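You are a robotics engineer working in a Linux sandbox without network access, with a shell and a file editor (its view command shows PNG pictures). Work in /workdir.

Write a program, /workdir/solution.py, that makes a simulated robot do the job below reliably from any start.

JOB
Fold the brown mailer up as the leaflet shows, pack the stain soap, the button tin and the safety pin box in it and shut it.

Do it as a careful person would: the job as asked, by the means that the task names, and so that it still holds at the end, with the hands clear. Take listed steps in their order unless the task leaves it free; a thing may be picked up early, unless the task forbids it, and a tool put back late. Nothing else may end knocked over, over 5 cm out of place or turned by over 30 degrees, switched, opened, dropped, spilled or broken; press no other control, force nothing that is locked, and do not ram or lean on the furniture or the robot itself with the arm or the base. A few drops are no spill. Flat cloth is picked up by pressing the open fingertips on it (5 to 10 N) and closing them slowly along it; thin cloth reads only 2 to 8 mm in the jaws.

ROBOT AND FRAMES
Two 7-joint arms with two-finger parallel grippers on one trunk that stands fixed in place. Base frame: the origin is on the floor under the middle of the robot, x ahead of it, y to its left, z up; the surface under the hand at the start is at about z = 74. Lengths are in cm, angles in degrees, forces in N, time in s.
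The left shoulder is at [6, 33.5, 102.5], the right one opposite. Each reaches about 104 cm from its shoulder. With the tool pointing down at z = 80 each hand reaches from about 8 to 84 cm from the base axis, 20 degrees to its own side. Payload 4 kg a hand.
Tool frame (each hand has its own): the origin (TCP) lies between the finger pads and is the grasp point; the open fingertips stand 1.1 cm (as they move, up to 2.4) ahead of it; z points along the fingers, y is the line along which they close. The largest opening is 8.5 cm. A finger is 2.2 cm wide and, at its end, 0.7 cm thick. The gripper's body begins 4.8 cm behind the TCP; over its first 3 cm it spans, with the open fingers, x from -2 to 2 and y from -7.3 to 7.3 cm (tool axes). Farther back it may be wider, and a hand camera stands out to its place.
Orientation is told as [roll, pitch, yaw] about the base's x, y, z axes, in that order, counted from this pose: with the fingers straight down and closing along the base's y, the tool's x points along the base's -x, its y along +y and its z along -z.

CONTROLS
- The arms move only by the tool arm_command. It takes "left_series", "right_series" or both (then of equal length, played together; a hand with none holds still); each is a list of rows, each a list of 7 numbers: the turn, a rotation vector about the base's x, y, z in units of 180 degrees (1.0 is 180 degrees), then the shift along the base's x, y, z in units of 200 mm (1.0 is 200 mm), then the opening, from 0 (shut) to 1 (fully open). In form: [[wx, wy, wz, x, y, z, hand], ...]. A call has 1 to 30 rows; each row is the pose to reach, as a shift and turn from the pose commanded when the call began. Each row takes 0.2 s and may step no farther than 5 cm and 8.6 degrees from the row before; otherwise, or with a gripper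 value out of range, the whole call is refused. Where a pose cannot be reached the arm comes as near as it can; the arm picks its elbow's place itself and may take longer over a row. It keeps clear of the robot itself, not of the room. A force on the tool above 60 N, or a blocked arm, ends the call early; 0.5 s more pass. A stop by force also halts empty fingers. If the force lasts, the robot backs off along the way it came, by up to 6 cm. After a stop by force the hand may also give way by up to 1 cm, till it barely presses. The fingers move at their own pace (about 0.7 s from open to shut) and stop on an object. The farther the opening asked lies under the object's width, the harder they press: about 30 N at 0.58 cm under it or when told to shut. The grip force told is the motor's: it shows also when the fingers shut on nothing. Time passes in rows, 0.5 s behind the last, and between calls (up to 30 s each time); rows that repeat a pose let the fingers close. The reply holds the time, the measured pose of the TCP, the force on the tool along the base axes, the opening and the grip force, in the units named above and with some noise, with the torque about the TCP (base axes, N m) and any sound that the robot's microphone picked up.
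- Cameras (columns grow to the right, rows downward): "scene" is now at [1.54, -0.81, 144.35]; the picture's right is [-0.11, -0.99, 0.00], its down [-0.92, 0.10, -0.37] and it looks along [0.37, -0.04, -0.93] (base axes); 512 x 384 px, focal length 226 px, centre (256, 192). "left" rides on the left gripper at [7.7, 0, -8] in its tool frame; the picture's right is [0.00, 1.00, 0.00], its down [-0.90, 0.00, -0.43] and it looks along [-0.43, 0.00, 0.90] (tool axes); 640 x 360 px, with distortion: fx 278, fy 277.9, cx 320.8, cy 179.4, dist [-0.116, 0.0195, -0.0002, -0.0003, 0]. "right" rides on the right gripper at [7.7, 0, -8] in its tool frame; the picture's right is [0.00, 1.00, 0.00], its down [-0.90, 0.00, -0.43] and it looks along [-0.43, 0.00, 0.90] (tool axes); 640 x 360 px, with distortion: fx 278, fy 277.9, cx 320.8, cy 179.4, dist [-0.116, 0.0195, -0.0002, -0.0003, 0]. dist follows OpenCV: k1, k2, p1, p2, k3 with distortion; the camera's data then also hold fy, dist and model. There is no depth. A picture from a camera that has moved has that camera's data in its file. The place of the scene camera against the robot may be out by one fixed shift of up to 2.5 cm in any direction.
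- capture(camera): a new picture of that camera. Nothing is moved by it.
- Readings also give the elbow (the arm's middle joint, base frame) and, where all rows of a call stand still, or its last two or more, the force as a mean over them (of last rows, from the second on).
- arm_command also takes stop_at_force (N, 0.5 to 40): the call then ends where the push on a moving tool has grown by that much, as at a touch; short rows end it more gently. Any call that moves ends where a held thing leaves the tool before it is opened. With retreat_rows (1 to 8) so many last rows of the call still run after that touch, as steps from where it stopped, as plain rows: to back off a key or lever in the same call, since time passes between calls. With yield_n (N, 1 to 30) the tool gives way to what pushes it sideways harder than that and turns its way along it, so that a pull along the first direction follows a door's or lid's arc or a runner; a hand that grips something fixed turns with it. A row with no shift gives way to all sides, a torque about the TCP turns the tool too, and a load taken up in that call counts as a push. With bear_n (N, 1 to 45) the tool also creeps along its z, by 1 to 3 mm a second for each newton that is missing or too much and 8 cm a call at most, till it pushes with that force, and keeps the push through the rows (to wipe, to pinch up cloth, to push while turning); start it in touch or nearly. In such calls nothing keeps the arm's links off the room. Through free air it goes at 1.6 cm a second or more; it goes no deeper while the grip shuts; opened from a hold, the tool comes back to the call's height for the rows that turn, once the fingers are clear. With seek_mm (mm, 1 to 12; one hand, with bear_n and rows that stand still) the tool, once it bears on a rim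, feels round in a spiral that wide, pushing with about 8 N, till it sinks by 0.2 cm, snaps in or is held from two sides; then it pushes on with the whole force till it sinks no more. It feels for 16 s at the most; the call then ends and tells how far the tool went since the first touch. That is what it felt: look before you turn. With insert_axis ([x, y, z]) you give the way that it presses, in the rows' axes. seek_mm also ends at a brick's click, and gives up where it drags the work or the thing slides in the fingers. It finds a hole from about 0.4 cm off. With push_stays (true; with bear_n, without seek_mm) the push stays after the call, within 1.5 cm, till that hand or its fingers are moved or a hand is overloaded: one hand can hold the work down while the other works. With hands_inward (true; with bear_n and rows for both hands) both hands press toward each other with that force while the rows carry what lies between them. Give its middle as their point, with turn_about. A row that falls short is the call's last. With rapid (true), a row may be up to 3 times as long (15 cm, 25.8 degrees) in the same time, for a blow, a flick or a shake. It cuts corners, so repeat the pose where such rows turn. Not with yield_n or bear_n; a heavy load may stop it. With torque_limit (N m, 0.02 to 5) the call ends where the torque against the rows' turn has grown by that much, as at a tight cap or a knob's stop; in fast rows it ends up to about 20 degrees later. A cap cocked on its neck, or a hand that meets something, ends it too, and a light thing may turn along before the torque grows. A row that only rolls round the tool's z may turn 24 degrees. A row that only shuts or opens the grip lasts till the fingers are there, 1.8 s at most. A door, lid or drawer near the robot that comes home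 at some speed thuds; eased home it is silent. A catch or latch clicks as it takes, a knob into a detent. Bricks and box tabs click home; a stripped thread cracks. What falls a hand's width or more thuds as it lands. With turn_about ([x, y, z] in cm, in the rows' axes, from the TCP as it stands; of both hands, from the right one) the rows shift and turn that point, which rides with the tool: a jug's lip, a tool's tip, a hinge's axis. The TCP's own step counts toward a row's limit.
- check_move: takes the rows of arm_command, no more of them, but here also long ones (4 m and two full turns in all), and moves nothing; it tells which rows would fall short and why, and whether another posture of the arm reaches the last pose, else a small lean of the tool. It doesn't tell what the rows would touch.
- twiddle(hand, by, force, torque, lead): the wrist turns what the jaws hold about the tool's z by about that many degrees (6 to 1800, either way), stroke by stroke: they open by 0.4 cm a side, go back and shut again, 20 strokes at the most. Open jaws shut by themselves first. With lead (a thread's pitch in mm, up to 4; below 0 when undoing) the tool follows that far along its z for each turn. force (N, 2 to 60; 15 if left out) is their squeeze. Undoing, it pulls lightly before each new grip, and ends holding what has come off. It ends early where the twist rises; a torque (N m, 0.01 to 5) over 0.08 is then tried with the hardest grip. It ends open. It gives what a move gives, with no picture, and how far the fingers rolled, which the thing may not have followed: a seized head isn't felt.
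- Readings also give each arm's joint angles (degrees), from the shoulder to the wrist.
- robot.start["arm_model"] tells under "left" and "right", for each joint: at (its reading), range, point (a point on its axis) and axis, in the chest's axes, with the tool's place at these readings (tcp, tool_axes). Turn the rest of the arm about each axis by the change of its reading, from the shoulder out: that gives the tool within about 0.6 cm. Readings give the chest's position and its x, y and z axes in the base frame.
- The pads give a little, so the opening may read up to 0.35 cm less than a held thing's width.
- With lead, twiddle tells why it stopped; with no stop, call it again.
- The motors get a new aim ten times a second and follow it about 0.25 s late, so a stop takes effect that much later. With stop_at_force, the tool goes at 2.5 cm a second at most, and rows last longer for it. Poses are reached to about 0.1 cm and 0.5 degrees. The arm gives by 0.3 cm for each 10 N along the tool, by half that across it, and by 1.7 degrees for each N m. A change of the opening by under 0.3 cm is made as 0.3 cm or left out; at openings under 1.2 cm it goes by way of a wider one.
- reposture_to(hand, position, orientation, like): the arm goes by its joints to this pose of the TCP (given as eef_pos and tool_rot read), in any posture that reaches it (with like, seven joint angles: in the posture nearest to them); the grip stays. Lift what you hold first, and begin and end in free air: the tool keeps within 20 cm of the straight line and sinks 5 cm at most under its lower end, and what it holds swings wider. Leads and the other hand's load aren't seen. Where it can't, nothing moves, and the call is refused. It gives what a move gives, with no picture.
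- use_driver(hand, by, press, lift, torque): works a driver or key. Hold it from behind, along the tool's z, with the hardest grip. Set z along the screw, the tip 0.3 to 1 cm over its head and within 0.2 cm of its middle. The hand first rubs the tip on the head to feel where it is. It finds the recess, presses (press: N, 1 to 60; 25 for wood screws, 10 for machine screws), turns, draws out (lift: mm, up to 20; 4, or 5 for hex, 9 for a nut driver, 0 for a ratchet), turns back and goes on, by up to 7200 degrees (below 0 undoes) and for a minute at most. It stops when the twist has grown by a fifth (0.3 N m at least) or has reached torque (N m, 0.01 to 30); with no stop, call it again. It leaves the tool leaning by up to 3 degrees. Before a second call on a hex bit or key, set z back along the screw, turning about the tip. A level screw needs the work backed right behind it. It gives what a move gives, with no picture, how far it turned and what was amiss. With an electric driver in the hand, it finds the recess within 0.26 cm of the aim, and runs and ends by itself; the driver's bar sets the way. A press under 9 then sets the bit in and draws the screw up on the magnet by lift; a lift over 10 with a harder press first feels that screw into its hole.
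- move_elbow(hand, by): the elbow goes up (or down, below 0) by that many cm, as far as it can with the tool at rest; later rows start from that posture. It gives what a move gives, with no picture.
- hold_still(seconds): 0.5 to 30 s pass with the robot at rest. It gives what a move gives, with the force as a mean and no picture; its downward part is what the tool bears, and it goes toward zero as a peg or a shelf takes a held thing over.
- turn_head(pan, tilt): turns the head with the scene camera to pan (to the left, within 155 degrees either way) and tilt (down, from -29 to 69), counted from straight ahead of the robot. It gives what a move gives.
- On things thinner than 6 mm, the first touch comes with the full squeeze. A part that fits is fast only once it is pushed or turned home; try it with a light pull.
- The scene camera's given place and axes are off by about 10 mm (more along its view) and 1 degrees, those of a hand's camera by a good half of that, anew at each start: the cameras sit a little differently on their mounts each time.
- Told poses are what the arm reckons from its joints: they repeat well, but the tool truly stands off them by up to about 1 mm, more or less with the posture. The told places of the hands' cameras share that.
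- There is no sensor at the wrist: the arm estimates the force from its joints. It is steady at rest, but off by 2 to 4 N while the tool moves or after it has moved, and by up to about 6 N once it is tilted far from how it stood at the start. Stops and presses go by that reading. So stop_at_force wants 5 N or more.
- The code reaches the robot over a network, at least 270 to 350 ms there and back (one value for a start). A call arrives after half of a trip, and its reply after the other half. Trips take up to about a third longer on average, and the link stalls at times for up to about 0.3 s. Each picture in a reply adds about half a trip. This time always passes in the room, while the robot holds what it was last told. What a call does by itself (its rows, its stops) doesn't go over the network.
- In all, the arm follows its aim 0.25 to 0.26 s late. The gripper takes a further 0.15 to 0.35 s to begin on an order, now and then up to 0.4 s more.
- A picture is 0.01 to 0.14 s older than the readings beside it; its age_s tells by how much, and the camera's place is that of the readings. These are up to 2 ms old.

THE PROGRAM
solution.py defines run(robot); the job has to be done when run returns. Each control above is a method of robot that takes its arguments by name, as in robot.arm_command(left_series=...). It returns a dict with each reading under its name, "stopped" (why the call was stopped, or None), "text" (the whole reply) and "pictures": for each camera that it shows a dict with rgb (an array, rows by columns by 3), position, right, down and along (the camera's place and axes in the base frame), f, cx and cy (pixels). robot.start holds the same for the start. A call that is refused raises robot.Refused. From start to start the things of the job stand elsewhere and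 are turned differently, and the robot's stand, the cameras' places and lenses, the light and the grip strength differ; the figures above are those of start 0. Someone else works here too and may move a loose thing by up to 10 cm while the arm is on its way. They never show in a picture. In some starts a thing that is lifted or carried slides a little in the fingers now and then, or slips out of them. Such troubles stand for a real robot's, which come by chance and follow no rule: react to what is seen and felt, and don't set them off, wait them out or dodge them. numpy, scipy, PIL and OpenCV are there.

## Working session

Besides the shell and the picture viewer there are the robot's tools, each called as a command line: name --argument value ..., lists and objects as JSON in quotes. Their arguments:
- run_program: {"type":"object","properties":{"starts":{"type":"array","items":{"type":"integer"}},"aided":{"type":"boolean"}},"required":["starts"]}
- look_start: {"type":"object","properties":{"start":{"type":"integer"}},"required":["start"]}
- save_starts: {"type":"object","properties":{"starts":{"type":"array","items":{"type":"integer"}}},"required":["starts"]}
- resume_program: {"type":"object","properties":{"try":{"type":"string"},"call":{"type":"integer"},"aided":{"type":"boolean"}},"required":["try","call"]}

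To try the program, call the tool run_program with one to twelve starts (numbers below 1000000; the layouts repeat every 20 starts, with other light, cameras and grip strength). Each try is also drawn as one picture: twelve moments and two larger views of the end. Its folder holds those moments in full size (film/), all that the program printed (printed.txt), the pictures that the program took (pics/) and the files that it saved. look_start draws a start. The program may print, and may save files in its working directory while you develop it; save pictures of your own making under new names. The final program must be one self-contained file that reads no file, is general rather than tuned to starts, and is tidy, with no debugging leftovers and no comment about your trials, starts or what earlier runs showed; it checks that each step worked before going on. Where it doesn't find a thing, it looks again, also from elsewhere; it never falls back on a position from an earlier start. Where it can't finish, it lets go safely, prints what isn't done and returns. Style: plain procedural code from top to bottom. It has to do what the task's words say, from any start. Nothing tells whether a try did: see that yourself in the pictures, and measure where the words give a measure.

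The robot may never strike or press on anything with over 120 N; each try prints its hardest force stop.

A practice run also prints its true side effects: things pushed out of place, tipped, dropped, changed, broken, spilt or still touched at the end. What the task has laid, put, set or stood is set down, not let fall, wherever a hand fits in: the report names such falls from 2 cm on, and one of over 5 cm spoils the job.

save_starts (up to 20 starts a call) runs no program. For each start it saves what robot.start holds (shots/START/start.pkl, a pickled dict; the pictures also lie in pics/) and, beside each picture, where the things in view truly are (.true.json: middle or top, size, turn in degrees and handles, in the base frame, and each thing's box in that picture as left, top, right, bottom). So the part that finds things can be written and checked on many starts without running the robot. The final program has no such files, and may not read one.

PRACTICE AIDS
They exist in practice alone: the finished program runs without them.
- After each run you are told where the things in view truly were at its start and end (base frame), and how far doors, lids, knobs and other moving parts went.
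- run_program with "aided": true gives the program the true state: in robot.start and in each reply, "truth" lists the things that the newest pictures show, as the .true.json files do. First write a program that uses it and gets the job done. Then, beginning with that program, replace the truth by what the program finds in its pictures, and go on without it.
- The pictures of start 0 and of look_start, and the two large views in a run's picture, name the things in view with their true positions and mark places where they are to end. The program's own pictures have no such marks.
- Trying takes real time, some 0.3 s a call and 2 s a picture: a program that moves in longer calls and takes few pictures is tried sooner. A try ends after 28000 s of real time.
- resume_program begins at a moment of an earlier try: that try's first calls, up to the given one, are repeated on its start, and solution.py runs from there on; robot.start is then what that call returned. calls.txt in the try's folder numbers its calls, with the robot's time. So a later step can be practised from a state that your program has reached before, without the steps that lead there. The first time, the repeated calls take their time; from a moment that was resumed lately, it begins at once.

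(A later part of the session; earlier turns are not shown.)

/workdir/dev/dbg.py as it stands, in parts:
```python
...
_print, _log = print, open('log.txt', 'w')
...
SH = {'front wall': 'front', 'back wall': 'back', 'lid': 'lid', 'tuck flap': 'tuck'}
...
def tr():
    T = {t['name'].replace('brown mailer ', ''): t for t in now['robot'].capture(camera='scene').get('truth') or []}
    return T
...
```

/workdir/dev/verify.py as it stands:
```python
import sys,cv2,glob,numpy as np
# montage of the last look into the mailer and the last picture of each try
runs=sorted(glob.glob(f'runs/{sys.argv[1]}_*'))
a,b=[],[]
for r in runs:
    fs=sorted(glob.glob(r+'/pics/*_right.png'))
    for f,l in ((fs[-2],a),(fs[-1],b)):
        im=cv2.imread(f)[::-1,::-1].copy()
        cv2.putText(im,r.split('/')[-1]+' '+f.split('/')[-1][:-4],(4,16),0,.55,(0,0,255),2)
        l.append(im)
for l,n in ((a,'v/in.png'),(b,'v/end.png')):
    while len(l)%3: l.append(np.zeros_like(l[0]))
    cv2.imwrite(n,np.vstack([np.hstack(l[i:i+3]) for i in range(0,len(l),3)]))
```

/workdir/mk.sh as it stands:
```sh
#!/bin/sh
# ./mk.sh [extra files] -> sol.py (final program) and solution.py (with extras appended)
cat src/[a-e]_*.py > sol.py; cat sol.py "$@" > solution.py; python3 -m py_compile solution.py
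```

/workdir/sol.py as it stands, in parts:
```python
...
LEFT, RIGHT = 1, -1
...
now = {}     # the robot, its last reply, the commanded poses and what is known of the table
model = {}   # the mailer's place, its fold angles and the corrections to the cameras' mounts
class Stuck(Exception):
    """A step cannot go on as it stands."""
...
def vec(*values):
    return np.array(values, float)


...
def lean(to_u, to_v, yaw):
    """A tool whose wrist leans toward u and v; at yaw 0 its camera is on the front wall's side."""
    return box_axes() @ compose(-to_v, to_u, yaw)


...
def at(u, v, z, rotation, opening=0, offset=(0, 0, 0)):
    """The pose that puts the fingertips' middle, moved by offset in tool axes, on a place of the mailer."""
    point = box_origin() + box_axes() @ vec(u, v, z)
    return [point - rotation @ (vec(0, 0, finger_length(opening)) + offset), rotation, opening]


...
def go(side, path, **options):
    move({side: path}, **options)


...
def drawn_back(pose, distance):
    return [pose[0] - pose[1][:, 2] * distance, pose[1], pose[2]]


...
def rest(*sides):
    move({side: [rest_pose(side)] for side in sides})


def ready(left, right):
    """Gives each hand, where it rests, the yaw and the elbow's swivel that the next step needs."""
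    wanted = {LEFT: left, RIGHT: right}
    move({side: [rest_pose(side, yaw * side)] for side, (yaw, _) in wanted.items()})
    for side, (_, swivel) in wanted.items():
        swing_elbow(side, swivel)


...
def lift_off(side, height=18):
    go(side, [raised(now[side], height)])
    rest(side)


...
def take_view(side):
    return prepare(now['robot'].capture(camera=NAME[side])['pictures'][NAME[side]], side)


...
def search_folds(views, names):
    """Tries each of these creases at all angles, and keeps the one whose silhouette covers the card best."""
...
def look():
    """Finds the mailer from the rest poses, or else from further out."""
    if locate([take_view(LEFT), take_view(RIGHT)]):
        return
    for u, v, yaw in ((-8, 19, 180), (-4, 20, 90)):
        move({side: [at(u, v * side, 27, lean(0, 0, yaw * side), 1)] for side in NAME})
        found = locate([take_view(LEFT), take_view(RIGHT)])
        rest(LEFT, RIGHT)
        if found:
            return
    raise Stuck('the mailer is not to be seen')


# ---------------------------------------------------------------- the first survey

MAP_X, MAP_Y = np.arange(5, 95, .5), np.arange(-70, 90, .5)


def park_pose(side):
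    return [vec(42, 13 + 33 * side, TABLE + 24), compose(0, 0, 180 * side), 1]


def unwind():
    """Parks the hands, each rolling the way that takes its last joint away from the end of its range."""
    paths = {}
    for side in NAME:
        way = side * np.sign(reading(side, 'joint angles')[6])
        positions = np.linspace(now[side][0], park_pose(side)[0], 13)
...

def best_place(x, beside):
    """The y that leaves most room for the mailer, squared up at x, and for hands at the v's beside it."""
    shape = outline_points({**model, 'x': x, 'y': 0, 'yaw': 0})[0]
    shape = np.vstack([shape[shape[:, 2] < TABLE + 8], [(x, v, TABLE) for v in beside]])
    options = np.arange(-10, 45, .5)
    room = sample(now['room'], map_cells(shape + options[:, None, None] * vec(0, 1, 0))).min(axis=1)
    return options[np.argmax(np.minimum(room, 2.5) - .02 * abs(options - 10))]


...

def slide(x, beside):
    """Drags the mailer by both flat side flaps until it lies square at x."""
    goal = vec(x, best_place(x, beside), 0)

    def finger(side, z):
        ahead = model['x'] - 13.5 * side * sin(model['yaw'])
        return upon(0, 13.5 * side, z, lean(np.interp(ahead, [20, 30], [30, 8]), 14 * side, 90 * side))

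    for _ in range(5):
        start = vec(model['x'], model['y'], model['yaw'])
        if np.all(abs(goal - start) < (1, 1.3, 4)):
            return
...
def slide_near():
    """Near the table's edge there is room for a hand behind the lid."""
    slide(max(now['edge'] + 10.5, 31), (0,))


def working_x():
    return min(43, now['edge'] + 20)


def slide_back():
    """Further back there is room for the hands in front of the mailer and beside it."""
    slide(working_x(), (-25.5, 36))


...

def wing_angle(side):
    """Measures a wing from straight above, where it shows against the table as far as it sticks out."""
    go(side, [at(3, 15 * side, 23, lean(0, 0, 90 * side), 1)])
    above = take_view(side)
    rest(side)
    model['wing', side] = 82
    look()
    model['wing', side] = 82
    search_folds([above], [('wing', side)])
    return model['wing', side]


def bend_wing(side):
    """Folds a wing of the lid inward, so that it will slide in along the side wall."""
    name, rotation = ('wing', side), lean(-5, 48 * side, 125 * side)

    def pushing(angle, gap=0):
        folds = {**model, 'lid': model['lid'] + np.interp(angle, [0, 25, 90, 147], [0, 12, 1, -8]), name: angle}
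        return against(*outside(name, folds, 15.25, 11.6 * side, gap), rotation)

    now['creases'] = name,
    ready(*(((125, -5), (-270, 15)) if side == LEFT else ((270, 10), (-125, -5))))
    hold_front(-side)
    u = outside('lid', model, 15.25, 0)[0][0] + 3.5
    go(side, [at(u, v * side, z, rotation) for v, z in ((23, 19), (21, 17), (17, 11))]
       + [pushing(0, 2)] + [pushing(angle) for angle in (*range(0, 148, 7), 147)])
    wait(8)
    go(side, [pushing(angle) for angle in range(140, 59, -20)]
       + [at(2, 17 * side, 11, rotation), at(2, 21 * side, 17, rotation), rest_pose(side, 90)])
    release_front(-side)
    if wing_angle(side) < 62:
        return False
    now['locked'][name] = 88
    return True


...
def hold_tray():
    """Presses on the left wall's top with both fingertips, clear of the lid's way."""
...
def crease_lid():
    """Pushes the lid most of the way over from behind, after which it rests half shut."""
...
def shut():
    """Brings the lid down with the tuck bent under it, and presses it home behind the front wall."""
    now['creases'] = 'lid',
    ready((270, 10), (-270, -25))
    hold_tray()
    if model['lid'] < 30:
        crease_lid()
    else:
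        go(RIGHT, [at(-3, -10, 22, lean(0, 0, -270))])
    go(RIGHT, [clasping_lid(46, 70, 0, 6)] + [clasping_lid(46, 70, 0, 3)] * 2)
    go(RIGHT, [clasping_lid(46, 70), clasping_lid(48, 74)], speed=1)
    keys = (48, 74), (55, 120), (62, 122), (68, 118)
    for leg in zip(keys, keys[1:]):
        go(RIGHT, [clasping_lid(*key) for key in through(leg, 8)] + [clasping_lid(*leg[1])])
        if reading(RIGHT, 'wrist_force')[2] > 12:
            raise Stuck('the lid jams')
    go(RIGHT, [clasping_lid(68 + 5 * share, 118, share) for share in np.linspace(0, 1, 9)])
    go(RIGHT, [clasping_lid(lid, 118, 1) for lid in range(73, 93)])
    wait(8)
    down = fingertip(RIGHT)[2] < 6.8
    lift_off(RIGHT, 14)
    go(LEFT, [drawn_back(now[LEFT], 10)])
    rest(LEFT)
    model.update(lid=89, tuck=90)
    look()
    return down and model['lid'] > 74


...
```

```bash
cd /workdir; ls runs | tail -15; python3 dev/verify.py 098; cat dev/tplan.py; cat dev/off.py | head -80
```

```text
096_start90
097_start106
097_start72
097_start90
097_start98
098_start130
098_start131
098_start132
098_start133
098_start134
098_start135
098_start136
098_start137
098_start138
098_start139
from off import *
vec=G['vec']
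def room(x,y,yaw,beside=()):
    s=G['outline_points']({**model,'x':x,'y':y,'yaw':yaw})[0]; s=np.vstack([s[s[:,2]<82]]+[[(x,y+v,74)] for v in beside])
    return G['sample'](now['room'],G['map_cells'](s[None])).min()
for r,m,rm,e in pickle.load(open('maps.pkl','rb')):
    model.clear(); model.update(m); now.update(room=rm,edge=e); o=f"{r[4:]:9} e{e:.0f} ({m['x']:.0f},{m['y']:.0f},{m['yaw']:3.0f}) r{room(m['x'],m['y'],m['yaw']):.1f}"
    start=vec(m['x'],m['y'],m['yaw'])
    for x,b in ((max(e+10.5,31),(0,)),(min(43,e+20),(-25.5,36))):
        goal=vec(x,G['best_place'](x,b),0); way=G['best_way'](start,goal)
        lag=.15*(goal-start)+np.clip(goal-start,(-.3,-.3,-2),(.3,.3,2))
        o+=f" | y{goal[1]:5.1f} room {room(*goal,b):4.1f} way {min(room(*p) for p in way):4.1f} over {room(*(goal+lag)):4.1f}"
        start=goal; model.update(back=73,lid=-10)
    print(o)
import sys; sys.path.insert(0,'/workdir/dev')
from ov import *
L,R=1,-1
def pics(r): return sorted(glob.glob(rundir(r)+'/pics/*.png'))
def pic(r,n): return [f for f in pics(r) if f.split('/')[-1].startswith(f'{n:03d}_')][0]
def calib(r):
    """redo the survey from a try's pictures"""
    now.clear(); now.update(creases=(),locked={},goods={},gap={})
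    model.clear(); model.update(dict.fromkeys(G['PANELS'],0),x=40,y=15,yaw=0)
    model.update({('mount',s,k):0 for s in (1,-1) for k in range(7)})
    d=rundir(r)+'/pics/'
    v0=[view(d+'000_left.png'),view(d+'000_right.png')]
    G['search_place'](v0,26,60)
    st,sh=G['fit'](v0,{'x':3,'y':3,'yaw':5,**{('mount',s,k):.5 for s in (1,-1) for k in range(6)}}); model.update(st)
    fs=[f for f in pics(r) if '/000_' not in f][:8]
    st,sh=G['fit']([view(f) for f in fs],{'x':3,'y':3,'yaw':5,**{('mount',s,k):.7 if k<6 else .3 for s in (1,-1) for k in range(7)}}); model.update(st)
    return sh
def tray(x,y,yaw):
    for s in (1,-1):
        now['locked'].update({('outer',s):89.7,('top',s):88,('inner',s):92,('front ear',s):90,('back ear',s):90})
    now['locked'].update(front=89,back=89); model.update(now['locked'],x=x,y=y,yaw=yaw)
def show(): return {str(k):round(float(v),1) for k,v in model.items() if k in('x','y','yaw','lid','tuck',('wing',1),('wing',-1))}
```

View /workdir/v/in.png

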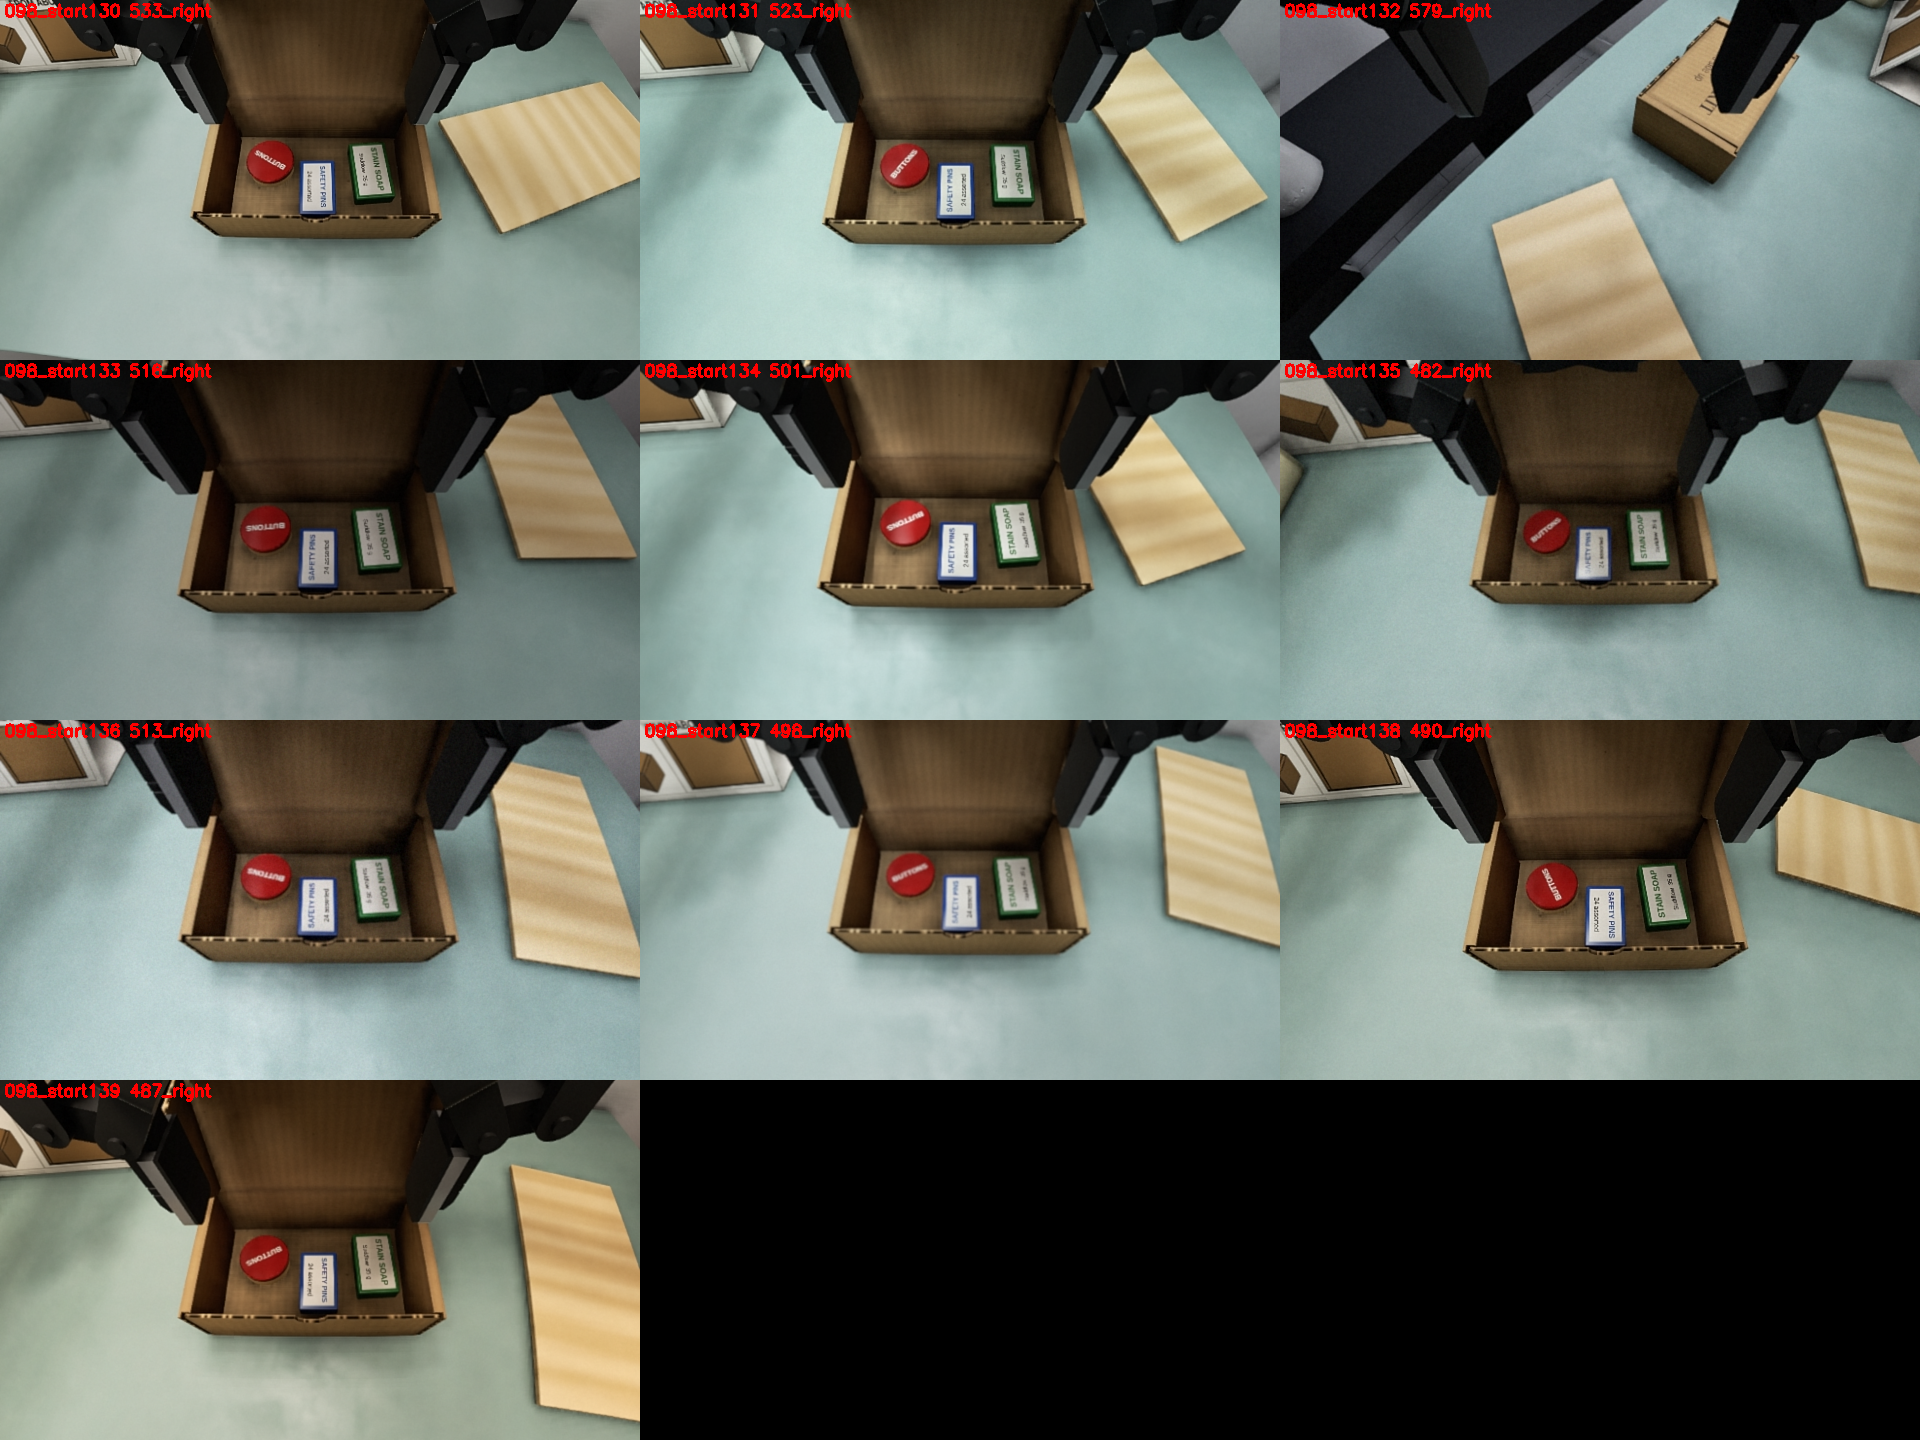

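```bash
cd /workdir; ls runs/098_start132/pics | tail -14 | tr '\n' ' '; cd dev; python3 tplan.py; sed -e 's/^for r,m,rm,e/import inspect\nsrc=open("..\/src\/b_see.py").read(); i=src.index("def best_place"); exec(src[i:].replace("np.minimum(room, 2.5)","np.minimum(room, 3.5 if len(beside)==1 else 2.5)").replace("min(2, sample","min(3, sample"),G)\nfor r,m,rm,e/' tplan.py > tplan2.py; echo; python3 tplan2.py
```

```text
537_right.json 537_right.png 557_left.json 557_left.png 558_right.json 558_right.png 578_left.json 578_left.png 579_right.json 579_right.png 599_left.json 599_left.png 600_right.json 600_right.png start80   e20 (34,12,-26) r2.6 | y 12.5 room  2.7 way  2.6 over  3.4 | y 15.5 room  2.5 way  3.0 over  5.3
start81   e25 (36,21,-15) r8.9 | y 15.0 room  2.6 way  2.6 over  1.4 | y 18.5 room  2.7 way  2.7 over  5.5
start82   e25 (46,12,-26) r0.0 | y 11.5 room  2.8 way  2.1 over  2.9 | y 13.5 room  2.0 way  2.9 over  5.3
start83   e25 (35,16, -2) r4.0 | y 14.5 room  2.7 way  2.7 over  2.3 | y 17.0 room  2.6 way  2.9 over  5.9
start84   e20 (40,18, -2) r-0.1 | y 14.0 room  2.6 way  1.8 over  2.1 | y 17.0 room  2.6 way  2.6 over  6.0
start85   e25 (37,12,-23) r1.8 | y 16.0 room  2.7 way  2.3 over  3.6 | y 17.5 room  2.5 way  2.8 over  5.2
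start86   e25 (44,24,-30) r0.5 | y 25.0 room  2.6 way  1.1 over  3.4 | y 28.0 room  2.5 way  2.6 over  5.2
start87   e25 (39,4,-22) r0.8 | y 10.0 room  5.0 way  1.7 over  2.4 | y  9.0 room  1.5 way  4.3 over  3.8
start88   e25 (35,21, -0) r2.8 | y 21.0 room  2.7 way  2.7 over  2.7 | y 24.0 room  1.6 way  2.6 over  4.0
start89   e25 (40,9,-16) r4.0 | y 10.0 room  5.0 way  3.6 over  3.5 | y  8.0 room  1.8 way  3.2 over  2.7
start130  e25 (44,27,-32) r1.2 | y 19.5 room  2.7 way  2.6 over  1.7 | y 23.5 room  2.5 way  2.9 over  4.7
start131  e24 (46,19, 27) r0.4 | y 14.0 room  2.7 way  1.4 over  3.8 | y 18.0 room  2.5 way  2.9 over  4.2
start132  e25 (34,20,  7) r2.7 | y 17.5 room  2.7 way  2.7 over  1.9 | y 18.5 room  1.5 way  2.8 over  4.2
start133  e24 (43,20,  6) r2.8 | y 11.5 room  2.5 way  2.0 over  2.5 | y 21.0 room  2.5 way  2.5 over  6.9
start134  e25 (37,29,  2) r4.1 | y 19.0 room  2.9 way  2.9 over  1.6 | y 22.5 room  2.7 way  3.0 over  4.7
start135  e25 (38,13, -1) r3.8 | y 10.0 room  7.2 way  4.1 over  6.6 | y 10.0 room  4.9 way  7.2 over  7.2
start136  e25 (38,18, 30) r1.9 | y 16.5 room  2.7 way  2.3 over  2.3 | y 18.5 room  2.5 way  2.9 over  5.3
start137  e20 (37,15,-21) r4.8 | y 12.0 room  2.6 way  2.6 over  2.0 | y 15.5 room  2.5 way  2.5 over  6.0
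start138  e19 (40,21,-23) r1.6 | y 10.0 room  4.6 way  2.2 over  3.7 | y 16.5 room  2.7 way  2.7 over  4.0
start139  e20 (31,17, -6) r4.1 | y 15.0 room  2.7 way  2.7 over  2.0 | y 16.0 room  2.5 way  2.8 over  5.5
start90   e25 (44,26,-32) r1.0 | y 19.5 room  2.7 way  2.5 over  1.8 | y 23.0 room  2.5 way  2.9 over  4.5
start91   e25 (46,18, 26) r0.5 | y 14.5 room  2.6 way  1.4 over  2.8 | y 18.5 room  2.6 way  2.7 over  4.3
start92   e25 (34,20,  7) r3.4 | y 17.5 room  2.7 way  2.7 over  2.0 | y 19.0 room  2.0 way  2.8 over  4.7
start93   e25 (43,20,  7) r3.0 | y 16.0 room  2.6 way  2.3 over  4.9 | y 21.5 room  2.5 way  2.8 over  6.3
start94   e24 (37,29,  3) r-0.2 | y 18.5 room  2.7 way -0.4 over  2.2 | y 22.5 room  2.7 way -0.3 over  4.7
start95   e25 (38,13, -2) r3.9 | y 10.0 room  7.4 way  4.2 over  7.1 | y 10.0 room  5.2 way  7.7 over  7.7
start96   e25 (38,18, 30) r1.3 | y 17.0 room  2.7 way  2.1 over  2.3 | y 19.0 room  2.6 way  2.9 over  5.5
start97   e20 (37,15,-21) r4.4 | y 12.5 room  2.8 way  2.8 over  2.5 | y 15.5 room  2.5 way  2.9 over  6.0
start98   e19 (40,21,-23) r2.0 | y 10.0 room  4.9 way  2.6 over  4.1 | y 16.0 room  2.7 way  2.7 over  3.9
start99   e20 (30,17, -7) r4.3 | y 15.0 room  2.7 way  2.7 over  2.0 | y 16.0 room  2.8 way  2.8 over  5.6

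start80   e20 (34,12,-26) r2.6 | y 13.5 room  3.7 way  3.0 over  4.6 | y 15.5 room  2.5 way  3.9 over  5.2
start81   e25 (36,21,-15) r8.9 | y 16.0 room  3.5 way  3.5 over  2.6 | y 18.5 room  2.7 way  3.6 over  5.3
start82   e25 (46,12,-26) r0.0 | y 12.5 room  3.8 way  2.1 over  4.6 | y 13.5 room  2.0 way  3.8 over  5.2
start83   e25 (35,16, -2) r4.0 | y 15.5 room  3.7 way  3.7 over  3.5 | y 17.0 room  2.6 way  3.8 over  5.7
start84   e20 (40,18, -2) r-0.1 | y 15.5 room  4.0 way  1.8 over  3.8 | y 17.0 room  2.6 way  3.9 over  5.7
start85   e25 (37,12,-23) r1.8 | y 17.0 room  3.7 way  2.4 over  4.8 | y 17.5 room  2.5 way  3.7 over  5.0
start86   e25 (44,24,-30) r0.5 | y 26.0 room  3.5 way  0.9 over  4.5 | y 28.0 room  2.5 way  3.5 over  5.1
start87   e25 (39,4,-22) r0.8 | y 10.0 room  5.0 way  1.7 over  2.4 | y  9.0 room  1.5 way  4.3 over  3.8
start88   e25 (35,21, -0) r2.8 | y 22.0 room  3.5 way  3.0 over  3.8 | y 24.0 room  1.6 way  3.1 over  3.8
start89   e25 (40,9,-16) r4.0 | y 10.0 room  5.0 way  3.6 over  3.5 | y  8.0 room  1.8 way  3.2 over  2.7
start130  e25 (44,27,-32) r1.2 | y 20.5 room  3.7 way  2.6 over  2.8 | y 23.5 room  2.5 way  3.7 over  4.5
start131  e24 (46,19, 27) r0.4 | y 15.0 room  3.7 way  1.2 over  4.6 | y 18.0 room  2.5 way  3.5 over  4.0
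start132  e25 (34,20,  7) r2.7 | y 18.5 room  3.7 way  3.1 over  3.0 | y 18.5 room  1.5 way  3.7 over  3.7
start133  e24 (43,20,  6) r2.8 | y 17.0 room  3.6 way  3.3 over  5.9 | y 21.0 room  2.5 way  4.0 over  6.1
start134  e25 (37,29,  2) r4.1 | y 20.0 room  3.8 way  3.8 over  2.5 | y 22.5 room  2.7 way  3.9 over  4.5
start135  e25 (38,13, -1) r3.8 | y 10.0 room  7.2 way  4.1 over  6.6 | y 10.0 room  4.9 way  7.2 over  7.2
start136  e25 (38,18, 30) r1.9 | y 17.5 room  3.7 way  2.7 over  3.4 | y 18.5 room  2.5 way  3.8 over  5.2
start137  e20 (37,15,-21) r4.8 | y 13.5 room  3.9 way  3.9 over  3.7 | y 15.5 room  2.5 way  3.8 over  5.8
start138  e19 (40,21,-23) r1.6 | y 10.0 room  4.6 way  3.1 over  3.7 | y 16.5 room  2.7 way  2.7 over  4.0
start139  e20 (31,17, -6) r4.1 | y 16.0 room  3.7 way  3.7 over  3.2 | y 16.0 room  2.5 way  3.7 over  5.0
start90   e25 (44,26,-32) r1.0 | y 20.5 room  3.7 way  2.5 over  2.8 | y 23.0 room  2.5 way  3.7 over  4.4
start91   e25 (46,18, 26) r0.5 | y 15.5 room  3.5 way  1.2 over  3.8 | y 18.5 room  2.6 way  3.5 over  4.1
start92   e25 (34,20,  7) r3.4 | y 18.5 room  3.7 way  3.7 over  3.1 | y 19.0 room  2.0 way  3.7 over  4.6
start93   e25 (43,20,  7) r3.0 | y 18.5 room  3.8 way  3.2 over  5.6 | y 21.5 room  2.5 way  3.4 over  6.0
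start94   e24 (37,29,  3) r-0.2 | y 18.5 room  2.7 way -0.4 over  2.2 | y 22.5 room  2.7 way -0.3 over  4.7
start95   e25 (38,13, -2) r3.9 | y 10.0 room  7.4 way  4.2 over  7.1 | y 10.0 room  5.2 way  7.7 over  7.7
start96   e25 (38,18, 30) r1.3 | y 18.0 room  3.7 way  2.1 over  4.0 | y 19.0 room  2.6 way  3.8 over  5.3
start97   e20 (37,15,-21) r4.4 | y 13.5 room  3.8 way  3.8 over  3.4 | y 15.5 room  2.5 way  3.7 over  5.8
start98   e19 (40,21,-23) r2.0 | y 10.0 room  4.9 way  3.5 over  4.1 | y 16.0 room  2.7 way  2.7 over  3.9
start99   e20 (30,17, -7) r4.3 | y 16.0 room  3.7 way  3.7 over  3.1 | y 16.0 room  2.8 way  3.7 over  5.1
```

```bash
cd /workdir; cat > /tmp/e.py <<'EOF'
from dev.ed import *
sub(B,'''def best_place(x, beside):
    """The y that leaves most room for the mailer, squared up at x, and for hands at the v's beside it."""''','''def best_place(x, beside, ample=2.5):
    """The y that leaves most room, up to ample, for the mailer squared up at x and for hands at the v's beside it."""''')
sub(B,'np.minimum(room, 2.5) - .02','np.minimum(room, ample) - .02')
sub(C,'''def slide(x, beside):
    """Drags the mailer by both flat side flaps until it lies square at x."""
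    goal = vec(x, best_place(x, beside), 0)
''','''def slide(x, y):
    """Drags the mailer by both flat side flaps until it lies square at this place."""
    goal = vec(x, y, 0)
''')
sub(C,'''    slide(max(now['edge'] + 10.5, 31), (0,))
''','''    x = max(now['edge'] + 10.5, 31)
    slide(x, best_place(x, (0,), 3.5))
''')
sub(C,'''    slide(working_x(), (-25.5, 36))
''','''    slide(working_x(), best_place(working_x(), (-25.5, 36)))
''')
fn(C,'wing_angle','')
sub(C,'''    if wing_angle(side) < 62:
''','''    if fold_angle(name, 82, side, at(3, 15 * side, 23, lean(0, 0, 90 * side), 1)) < 62:
''')
sub(B,'''    raise Stuck('the mailer is not to be seen')


# ---------------------------------------------------------------- the first survey
''','''    raise Stuck('the mailer is not to be seen')


def fold_angle(name, expected, side, viewpoint):
    """Measures one fold from a viewpoint above it, where its panel shows against the bare table."""
    go(side, [viewpoint])
    view = take_view(side)
    rest(side)
    model[name] = expected
    look()
    model[name] = expected
    search_folds([view], [name])
    return model[name]


# ---------------------------------------------------------------- the first survey
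''')
sub(D,'''    model.update(lid=89, tuck=90)
    look()
    return down and model['lid'] > 74
''','''    model['tuck'] = 90
    return fold_angle('lid', 89, RIGHT, at(4, -2, 23, lean(0, 0, -180), 1)) > 74 and down
''')
EOF
PYTHONPATH=. python3 /tmp/e.py
cat > dev/x2.py <<'EOF'
_fa, _shut, _crease = fold_angle, shut, crease_lid
def fold_angle(name, *a):
    r = _fa(name, *a); inv = {v: k for k, v in SH.items()}; t = tr().get(inv[name])
    _print(f"{name} seen {r} true {t and round(t['now'])}")
    return r
def probe():
    fold_angle('lid', 89, RIGHT, at(4, -2, 23, lean(0, 0, -180), 1))
def shut():
    now['creases'] = 'lid',
    model['tuck'] = 90
    rest(LEFT, RIGHT)
    probe()
    ready((270, 10), (-270, -25))
    hold_tray()
    crease_lid()
    lift_off(RIGHT, 14)
    go(LEFT, [drawn_back(now[LEFT], 10)])
    rest(LEFT)
    probe()
    return _shut()
EOF
./mk.sh dev/dbg.py dev/x2.py; awk 'length>120' sol.py; grep -n "wing_angle" sol.py; grep -n -B3 -A3 "^def bend_wing" sol.py
```

```text
1171-    return True
1172-
1173-
1174:def bend_wing(side):
1175-    """Folds a wing of the lid inward, so that it will slide in along the side wall."""
1176-    name, rotation = ('wing', side), lean(-5, 48 * side, 125 * side)
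1177-
```

run_program --starts '[132,133,106,88]' --aided true

```text
start 132: the program ran to its end; ended at 1362 s after 512 calls; force stops 0; side effects: none; picture: runs/099_start132/film.png
truly, at the start (base frame, cm): brown mailer middle [34.3, 19.8, 74.1], turned -83.0 degrees; stain soap middle [47.8, -19.1, 75.7], turned 65.0 degrees; brown mailer inside top [34.7, 19.8, 74.3], turned -83.0 degrees; button tin middle [55.7, -23.4, 75.7], turned 61.0 degrees; safety pin box middle [40.4, -15.1, 75.7], turned 56.0 degrees; goods board middle [47.8, -19.1, 74.4], turned 61.0 degrees; brown mailer lid middle [51.6, 21.9, 74.1], turned to -0.0 degrees (shut 90.0, open 0.0); brown mailer back wall middle [43.0, 20.9, 74.1], turned to -0.0 degrees (shut 90.0, open 0.0); brown mailer right lid wing middle [52.9, 11.5, 74.1], turned to 0.0 degrees (shut 90.0, open 0.0); brown mailer tuck flap middle [59.8, 22.9, 74.1], turned to -0.0 degrees (shut 90.0, open 0.0); brown mailer left lid wing middle [50.3, 32.4, 74.1], turned to 0.0 degrees (shut 90.0, open 0.0); brown mailer right back ear middle [44.3, 9.4, 74.1], turned to 0.0 degrees (shut 90.0, open 0.0); brown mailer left back ear middle [41.5, 32.3, 74.1], turned to 0.0 degrees (shut 90.0, open 0.0); brown mailer right inner wall middle [36.7, 0.5, 74.1], turned to 0.0 degrees (shut 90.0, open 0.0); brown mailer right outer wall middle [35.8, 7.4, 74.1], turned to -0.0 degrees (shut 90.0, open 0.0); brown mailer left outer wall middle [32.8, 32.2, 74.1], turned to -0.0 degrees (shut 90.0, open 0.0)
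truly, at the end (base frame, cm): brown mailer right wall top middle [42.7, 0.8, 80.5], turned to 86.4 degrees (shut 90.0, open 0.0); brown mailer left wall top middle [43.2, 18.8, 80.5], turned to 89.3 degrees (shut 90.0, open 0.0); brown mailer right outer wall middle [42.7, 0.5, 77.3], turned to 89.6 degrees (shut 90.0, open 0.0); brown mailer left outer wall middle [43.2, 19.2, 77.3], turned to 89.6 degrees (shut 90.0, open 0.0); brown mailer right lid wing middle [42.8, 1.6, 77.9], turned to 89.0 degrees (shut 90.0, open 0.0); brown mailer left lid wing middle [43.3, 18.0, 77.9], turned to 89.0 degrees (shut 90.0, open 0.0); brown mailer right inner wall middle [42.7, 1.2, 77.4], turned to 92.9 degrees (shut 90.0, open 0.0); brown mailer left inner wall middle [43.2, 18.4, 77.4], turned to 90.0 degrees (shut 90.0, open 0.0); goods board middle [47.8, -19.1, 74.4], turned 61.0 degrees; brown mailer lid middle [43.0, 9.8, 80.2], turned to 91.0 degrees (shut 90.0, open 0.0); brown mailer tuck flap middle [37.6, 10.0, 77.2], turned to 88.6 degrees (shut 90.0, open 0.0); brown mailer front wall middle [37.3, 10.0, 77.3], turned to 89.3 degrees (shut 90.0, open 0.0); brown mailer back wall middle [48.5, 9.6, 77.3], turned to 91.1 degrees (shut 90.0, open 0.0); mailer leaflet middle [67.5, 54.0, 88.3], turned -90.0 degrees; orange t-shirt middle [42.1, 67.6, 77.7], its own corners (two of the hem, then the upper outer ends) [[42.5, 59.7, 74.6], [41.7, 66.9, 74.6], [51.9, 72.5, 74.6], [34.4, 62.1, 74.6]], the middle of its top edge [44.4, 76.0, 75.0], 20% lying open; dryer basket middle [43.0, 67.3, 78.5], turned 0.0 degrees
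truly, parts that move: brown mailer lid turns from 90 (shut) to 0 (open) degrees: -0 at the start, -37.1 to 91 on the way, 91 at the end; brown mailer back wall turns from 90 (shut) to 0 (open) degrees: -0 at the start, -0 to 135.7 on the way, 91.1 at the end; brown mailer right lid wing turns from 90 (shut) to 0 (open) degrees: 0 at the start, -32.5 to 149.6 on the way, 89 at the end; brown mailer tuck flap turns from 90 (shut) to 0 (open) degrees: -0 at the start, -0 to 141.4 on the way, 88.6 at the end; brown mailer left lid wing turns from 90 (shut) to 0 (open) degrees: 0 at the start, 0 to 149.6 on the way, 89 at the end; brown mailer right back ear turns from 90 (shut) to 0 (open) degrees: 0 at the start, -2.5 to 143.3 on the way, 89.5 at the end; brown mailer left back ear turns from 90 (shut) to 0 (open) degrees: 0 at the start, -2.5 to 146.4 on the way, 89.5 at the end; brown mailer right inner wall turns from 90 (shut) to 0 (open) degrees: 0 at the start, 0 to 109 on the way, 92.9 at the end
('wing', -1) seen 84 true 89
('wing', 1) seen 90 true 88
packing the safety pin box: stopped in row 23 (right hand): the held thing left the tool; the commanded pose is now the measured one
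lid seen -6 true None
lid seen 36 true 34
lid seen 90 true 91
end @512 t=1360

start 133: the program ran to its end; ended at 1386 s after 514 calls; force stops 0; side effects: none; picture: runs/099_start133/film.png
truly, at the start (base frame, cm): brown mailer middle [43.2, 19.5, 74.1], turned -83.0 degrees; stain soap middle [55.7, -14.7, 75.7], turned 86.0 degrees; brown mailer inside top [43.6, 19.6, 74.3], turned -83.0 degrees; button tin middle [64.6, -16.0, 75.7], turned 82.0 degrees; safety pin box middle [47.3, -13.4, 75.7], turned 77.0 degrees; brown mailer left back ear middle [50.4, 32.0, 74.1], turned to 0.0 degrees (shut 90.0, open 0.0); brown mailer back wall middle [52.0, 20.6, 74.1], turned to -0.0 degrees (shut 90.0, open 0.0); brown mailer left outer wall middle [41.7, 31.9, 74.1], turned to -0.0 degrees (shut 90.0, open 0.0); goods board middle [55.7, -14.7, 74.4], turned 82.0 degrees; brown mailer left wall top middle [41.3, 35.4, 74.1], turned to 0.0 degrees (shut 90.0, open 0.0); brown mailer left lid wing middle [59.3, 32.1, 74.1], turned to 0.0 degrees (shut 90.0, open 0.0); brown mailer lid middle [60.6, 21.7, 74.1], turned to -0.0 degrees (shut 90.0, open 0.0); brown mailer left inner wall middle [40.9, 38.8, 74.1], turned to 0.0 degrees (shut 90.0, open 0.0); brown mailer left front ear middle [33.2, 29.9, 74.1], turned to -0.0 degrees (shut 90.0, open 0.0); brown mailer front wall middle [34.5, 18.5, 74.1], turned to 0.0 degrees (shut 90.0, open 0.0); brown mailer right back ear middle [53.3, 9.2, 74.1], turned to 0.0 degrees (shut 90.0, open 0.0)
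truly, at the end (base frame, cm): brown mailer left wall top middle [42.4, 18.9, 80.5], turned to 90.2 degrees (shut 90.0, open 0.0); brown mailer right wall top middle [42.6, 0.8, 80.5], turned to 85.6 degrees (shut 90.0, open 0.0); brown mailer left outer wall middle [42.4, 19.2, 77.3], turned to 89.6 degrees (shut 90.0, open 0.0); brown mailer left lid wing middle [42.5, 18.0, 78.0], turned to 92.0 degrees (shut 90.0, open 0.0); brown mailer right outer wall middle [42.6, 0.5, 77.3], turned to 89.6 degrees (shut 90.0, open 0.0); brown mailer right lid wing middle [42.7, 1.6, 78.0], turned to 89.0 degrees (shut 90.0, open 0.0); brown mailer right inner wall middle [42.6, 1.2, 77.4], turned to 93.8 degrees (shut 90.0, open 0.0); goods board middle [55.7, -14.7, 74.4], turned 82.0 degrees; brown mailer lid middle [42.5, 9.8, 80.4], turned to 89.8 degrees (shut 90.0, open 0.0); brown mailer tuck flap middle [37.1, 9.8, 77.4], turned to 89.8 degrees (shut 90.0, open 0.0); brown mailer back wall middle [48.1, 9.9, 77.3], turned to 91.2 degrees (shut 90.0, open 0.0); brown mailer front wall middle [36.8, 9.8, 77.3], turned to 89.2 degrees (shut 90.0, open 0.0); mailer leaflet middle [67.5, 59.0, 88.3], turned -90.0 degrees; orange t-shirt middle [42.1, 72.6, 77.7], its own corners (two of the hem, then the upper outer ends) [[42.6, 64.7, 74.6], [41.7, 71.9, 74.6], [51.9, 77.5, 74.6], [34.4, 67.1, 74.6]], the middle of its top edge [44.4, 81.0, 75.0], 20% lying open
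truly, parts that move: brown mailer left back ear turns from 90 (shut) to 0 (open) degrees: 0 at the start, -3.1 to 148.7 on the way, 89.5 at the end; brown mailer back wall turns from 90 (shut) to 0 (open) degrees: -0 at the start, -0 to 136.2 on the way, 91.2 at the end; brown mailer left outer wall turns from 90 (shut) to 0 (open) degrees: -0 at the start, -0.1 to 90.4 on the way, 89.6 at the end; brown mailer left wall top turns from 90 (shut) to 0 (open) degrees: 0 at the start, 0 to 99.5 on the way, 90.2 at the end; brown mailer left lid wing turns from 90 (shut) to 0 (open) degrees: 0 at the start, 0 to 155.2 on the way, 92 at the end; brown mailer lid turns from 90 (shut) to 0 (open) degrees: -0 at the start, -37.8 to 89.9 on the way, 89.8 at the end; brown mailer left inner wall turns from 90 (shut) to 0 (open) degrees: 0 at the start, -0.1 to 109.4 on the way, 89.1 at the end; brown mailer left front ear turns from 90 (shut) to 0 (open) degrees: -0 at the start, -3.7 to 148.7 on the way, 89.5 at the end
RETRY rolling the right wall @247
('wing', -1) seen 90 true 85
('wing', 1) seen 84 true 92
lid seen -6 true None
lid seen 36 true 35
lid seen 90 true 90
end @514 t=1384

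start 106: the program ran to its end; ended at 1426 s after 537 calls; force stops 0; side effects: none; picture: runs/099_start106/film.png
truly, at the start (base frame, cm): brown mailer middle [44.3, 23.7, 74.2], turned -120.0 degrees; stain soap middle [42.0, -6.6, 75.8], turned 100.0 degrees; brown mailer inside top [44.6, 23.5, 74.3], turned -120.0 degrees; button tin middle [50.9, -5.7, 75.8], turned 96.0 degrees; safety pin box middle [33.5, -7.5, 75.8], turned 91.0 degrees; brown mailer left outer wall middle [50.6, 34.5, 74.2], turned to -0.0 degrees (shut 90.0, open 0.0); brown mailer front wall middle [36.7, 28.1, 74.2], turned to 0.0 degrees (shut 90.0, open 0.0); brown mailer left front ear middle [42.6, 37.9, 74.2], turned to -0.0 degrees (shut 90.0, open 0.0); goods board middle [42.0, -6.6, 74.5], turned 96.0 degrees; brown mailer left wall top middle [52.3, 37.5, 74.2], turned to 0.0 degrees (shut 90.0, open 0.0); brown mailer back wall middle [51.9, 19.2, 74.2], turned to -0.0 degrees (shut 90.0, open 0.0); brown mailer left back ear middle [57.6, 29.3, 74.2], turned to -0.0 degrees (shut 90.0, open 0.0); brown mailer left inner wall middle [54.0, 40.4, 74.2], turned to 0.0 degrees (shut 90.0, open 0.0); brown mailer right lid wing middle [54.1, 5.8, 74.2], turned to -0.1 degrees (shut 90.0, open 0.0); brown mailer right outer wall middle [38.0, 12.8, 74.2], turned to 0.0 degrees (shut 90.0, open 0.0); brown mailer right front ear middle [31.0, 18.1, 74.2], turned to -0.0 degrees (shut 90.0, open 0.0)
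truly, at the end (base frame, cm): brown mailer left wall top middle [42.8, 25.6, 80.5], turned to 89.3 degrees (shut 90.0, open 0.0); brown mailer right wall top middle [42.8, 7.6, 80.5], turned to 85.7 degrees (shut 90.0, open 0.0); goods board middle [41.6, -6.1, 74.4], turned 99.0 degrees; brown mailer left outer wall middle [42.8, 26.0, 77.3], turned to 89.6 degrees (shut 90.0, open 0.0); brown mailer left lid wing middle [42.9, 24.7, 77.9], turned to 91.7 degrees (shut 90.0, open 0.0); brown mailer right outer wall middle [42.8, 7.3, 77.3], turned to 89.6 degrees (shut 90.0, open 0.0); brown mailer left inner wall middle [42.8, 25.3, 77.4], turned to 90.0 degrees (shut 90.0, open 0.0); brown mailer right lid wing middle [42.9, 8.4, 77.9], turned to 89.0 degrees (shut 90.0, open 0.0); brown mailer right inner wall middle [42.8, 8.0, 77.4], turned to 93.6 degrees (shut 90.0, open 0.0); brown mailer lid middle [42.9, 16.6, 80.3], turned to 90.9 degrees (shut 90.0, open 0.0); brown mailer tuck flap middle [37.5, 16.6, 77.3], turned to 88.7 degrees (shut 90.0, open 0.0); brown mailer back wall middle [48.4, 16.6, 77.3], turned to 91.2 degrees (shut 90.0, open 0.0); brown mailer front wall middle [37.2, 16.6, 77.3], turned to 89.2 degrees (shut 90.0, open 0.0); mailer leaflet middle [67.5, 64.0, 88.3], turned -90.0 degrees; orange t-shirt middle [42.1, 77.6, 77.7], its own corners (two of the hem, then the upper outer ends) [[42.6, 69.7, 74.6], [41.7, 76.9, 74.6], [51.9, 82.5, 74.6], [34.4, 72.1, 74.6]], the middle of its top edge [44.4, 86.0, 75.0], 20% lying open; dryer basket middle [43.0, 77.3, 78.5], turned 0.0 degrees
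truly, parts that move: brown mailer left outer wall turns from 90 (shut) to 0 (open) degrees: -0 at the start, -0.1 to 90.4 on the way, 89.6 at the end; brown mailer front wall turns from 90 (shut) to 0 (open) degrees: 0 at the start, 0 to 136 on the way, 89.2 at the end; brown mailer left front ear turns from 90 (shut) to 0 (open) degrees: -0 at the start, -2.9 to 147.3 on the way, 89.5 at the end; brown mailer left wall top turns from 90 (shut) to 0 (open) degrees: 0 at the start, 0 to 99.2 on the way, 89.3 at the end; brown mailer back wall turns from 90 (shut) to 0 (open) degrees: -0 at the start, -0 to 135.7 on the way, 91.2 at the end; brown mailer left back ear turns from 90 (shut) to 0 (open) degrees: -0 at the start, -2.4 to 145.6 on the way, 89.5 at the end; brown mailer left inner wall turns from 90 (shut) to 0 (open) degrees: 0 at the start, 0 to 106 on the way, 90 at the end; brown mailer right lid wing turns from 90 (shut) to 0 (open) degrees: -0.1 at the start, -30.6 to 146.8 on the way, 89 at the end
('wing', -1) seen 96 true 87
('wing', 1) seen 90 true 92
packing the safety pin box: stopped in row 7 (right hand): the held thing left the tool; the commanded pose is now the measured one
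lid seen -6 true None
lid seen 36 true 35
lid seen 90 true 91
end @537 t=1423

start 88: the program ran to its end; ended at 1284 s after 478 calls; force stops 0; side effects: none; picture: runs/099_start88/film.png
truly, at the start (base frame, cm): brown mailer middle [34.5, 20.9, 74.1], turned -91.0 degrees; stain soap middle [46.8, -16.3, 75.7], turned 23.0 degrees; brown mailer inside top [34.9, 20.8, 74.3], turned -91.0 degrees; button tin middle [49.7, -24.8, 75.7], turned 19.0 degrees; safety pin box middle [44.0, -8.2, 75.7], turned 14.0 degrees; goods board middle [46.8, -16.3, 74.4], turned 19.0 degrees; brown mailer left lid wing middle [52.1, 31.1, 74.1], turned to 0.0 degrees (shut 90.0, open 0.0); brown mailer left back ear middle [43.3, 32.2, 74.1], turned to 0.0 degrees (shut 90.0, open 0.0); brown mailer back wall middle [43.3, 20.7, 74.1], turned to -0.0 degrees (shut 90.0, open 0.0); brown mailer lid middle [51.9, 20.6, 74.1], turned to -0.0 degrees (shut 90.0, open 0.0); brown mailer left outer wall middle [34.7, 33.4, 74.1], turned to -0.0 degrees (shut 90.0, open 0.0); brown mailer tuck flap middle [60.2, 20.4, 74.1], turned to -0.0 degrees (shut 90.0, open 0.0); brown mailer left wall top middle [34.7, 36.8, 74.1], turned to 0.0 degrees (shut 90.0, open 0.0); brown mailer right lid wing middle [51.8, 10.0, 74.1], turned to 0.0 degrees (shut 90.0, open 0.0); brown mailer left inner wall middle [34.8, 40.3, 74.1], turned to 0.0 degrees (shut 90.0, open 0.0); brown mailer right back ear middle [42.9, 9.2, 74.1], turned to 0.0 degrees (shut 90.0, open 0.0)
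truly, at the end (base frame, cm): brown mailer right wall top middle [43.1, 4.4, 80.5], turned to 85.1 degrees (shut 90.0, open 0.0); brown mailer left wall top middle [42.8, 22.4, 80.5], turned to 89.6 degrees (shut 90.0, open 0.0); brown mailer right outer wall middle [43.1, 4.1, 77.3], turned to 89.6 degrees (shut 90.0, open 0.0); brown mailer left outer wall middle [42.8, 22.8, 77.3], turned to 89.6 degrees (shut 90.0, open 0.0); brown mailer right lid wing middle [43.2, 5.2, 77.9], turned to 89.1 degrees (shut 90.0, open 0.0); brown mailer left lid wing middle [42.9, 21.6, 77.9], turned to 90.0 degrees (shut 90.0, open 0.0); brown mailer right inner wall middle [43.1, 4.8, 77.4], turned to 94.3 degrees (shut 90.0, open 0.0); brown mailer left inner wall middle [42.8, 22.0, 77.4], turned to 89.7 degrees (shut 90.0, open 0.0); goods board middle [46.8, -16.3, 74.4], turned 19.0 degrees; brown mailer lid middle [43.0, 13.4, 80.2], turned to 91.0 degrees (shut 90.0, open 0.0); brown mailer back wall middle [48.6, 13.5, 77.3], turned to 91.2 degrees (shut 90.0, open 0.0); brown mailer front wall middle [37.3, 13.3, 77.3], turned to 89.2 degrees (shut 90.0, open 0.0); mailer leaflet middle [67.5, 59.0, 88.3], turned -90.0 degrees; orange t-shirt middle [42.1, 72.6, 77.7], its own corners (two of the hem, then the upper outer ends) [[42.6, 64.7, 74.6], [41.7, 71.9, 74.6], [51.9, 77.5, 74.6], [34.4, 67.1, 74.6]], the middle of its top edge [44.4, 81.0, 75.0], 20% lying open; dryer basket middle [43.0, 72.3, 78.5], turned 0.0 degrees
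truly, parts that move: brown mailer left lid wing turns from 90 (shut) to 0 (open) degrees: 0 at the start, -0.1 to 151.6 on the way, 90 at the end; brown mailer left back ear turns from 90 (shut) to 0 (open) degrees: 0 at the start, -1 to 145.5 on the way, 89.5 at the end; brown mailer back wall turns from 90 (shut) to 0 (open) degrees: -0 at the start, -0 to 134.8 on the way, 91.2 at the end; brown mailer lid turns from 90 (shut) to 0 (open) degrees: -0 at the start, -35.8 to 91 on the way, 91 at the end; brown mailer left outer wall turns from 90 (shut) to 0 (open) degrees: -0 at the start, -0.1 to 90.4 on the way, 89.6 at the end; brown mailer tuck flap turns from 90 (shut) to 0 (open) degrees: -0 at the start, -0 to 141.7 on the way, 88.6 at the end; brown mailer left wall top turns from 90 (shut) to 0 (open) degrees: 0 at the start, 0 to 99.4 on the way, 89.6 at the end; brown mailer right lid wing turns from 90 (shut) to 0 (open) degrees: 0 at the start, -30.1 to 147.2 on the way, 89.1 at the end
('wing', -1) seen 90 true 87
('wing', 1) seen 90 true 90
lid seen -6 true None
lid seen 36 true 35
lid seen 90 true 91
end @478 t=1282
```

```bash
cd /workdir; ./mk.sh; cmp sol.py solution.py; rm -rf src_100; cp -r src src_100; python3 -m pyflakes solution.py 2>&1 | head; grep -n "open(\|pickle\|truth" solution.py
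```

```text
python3.13: No module named pyflakes
```

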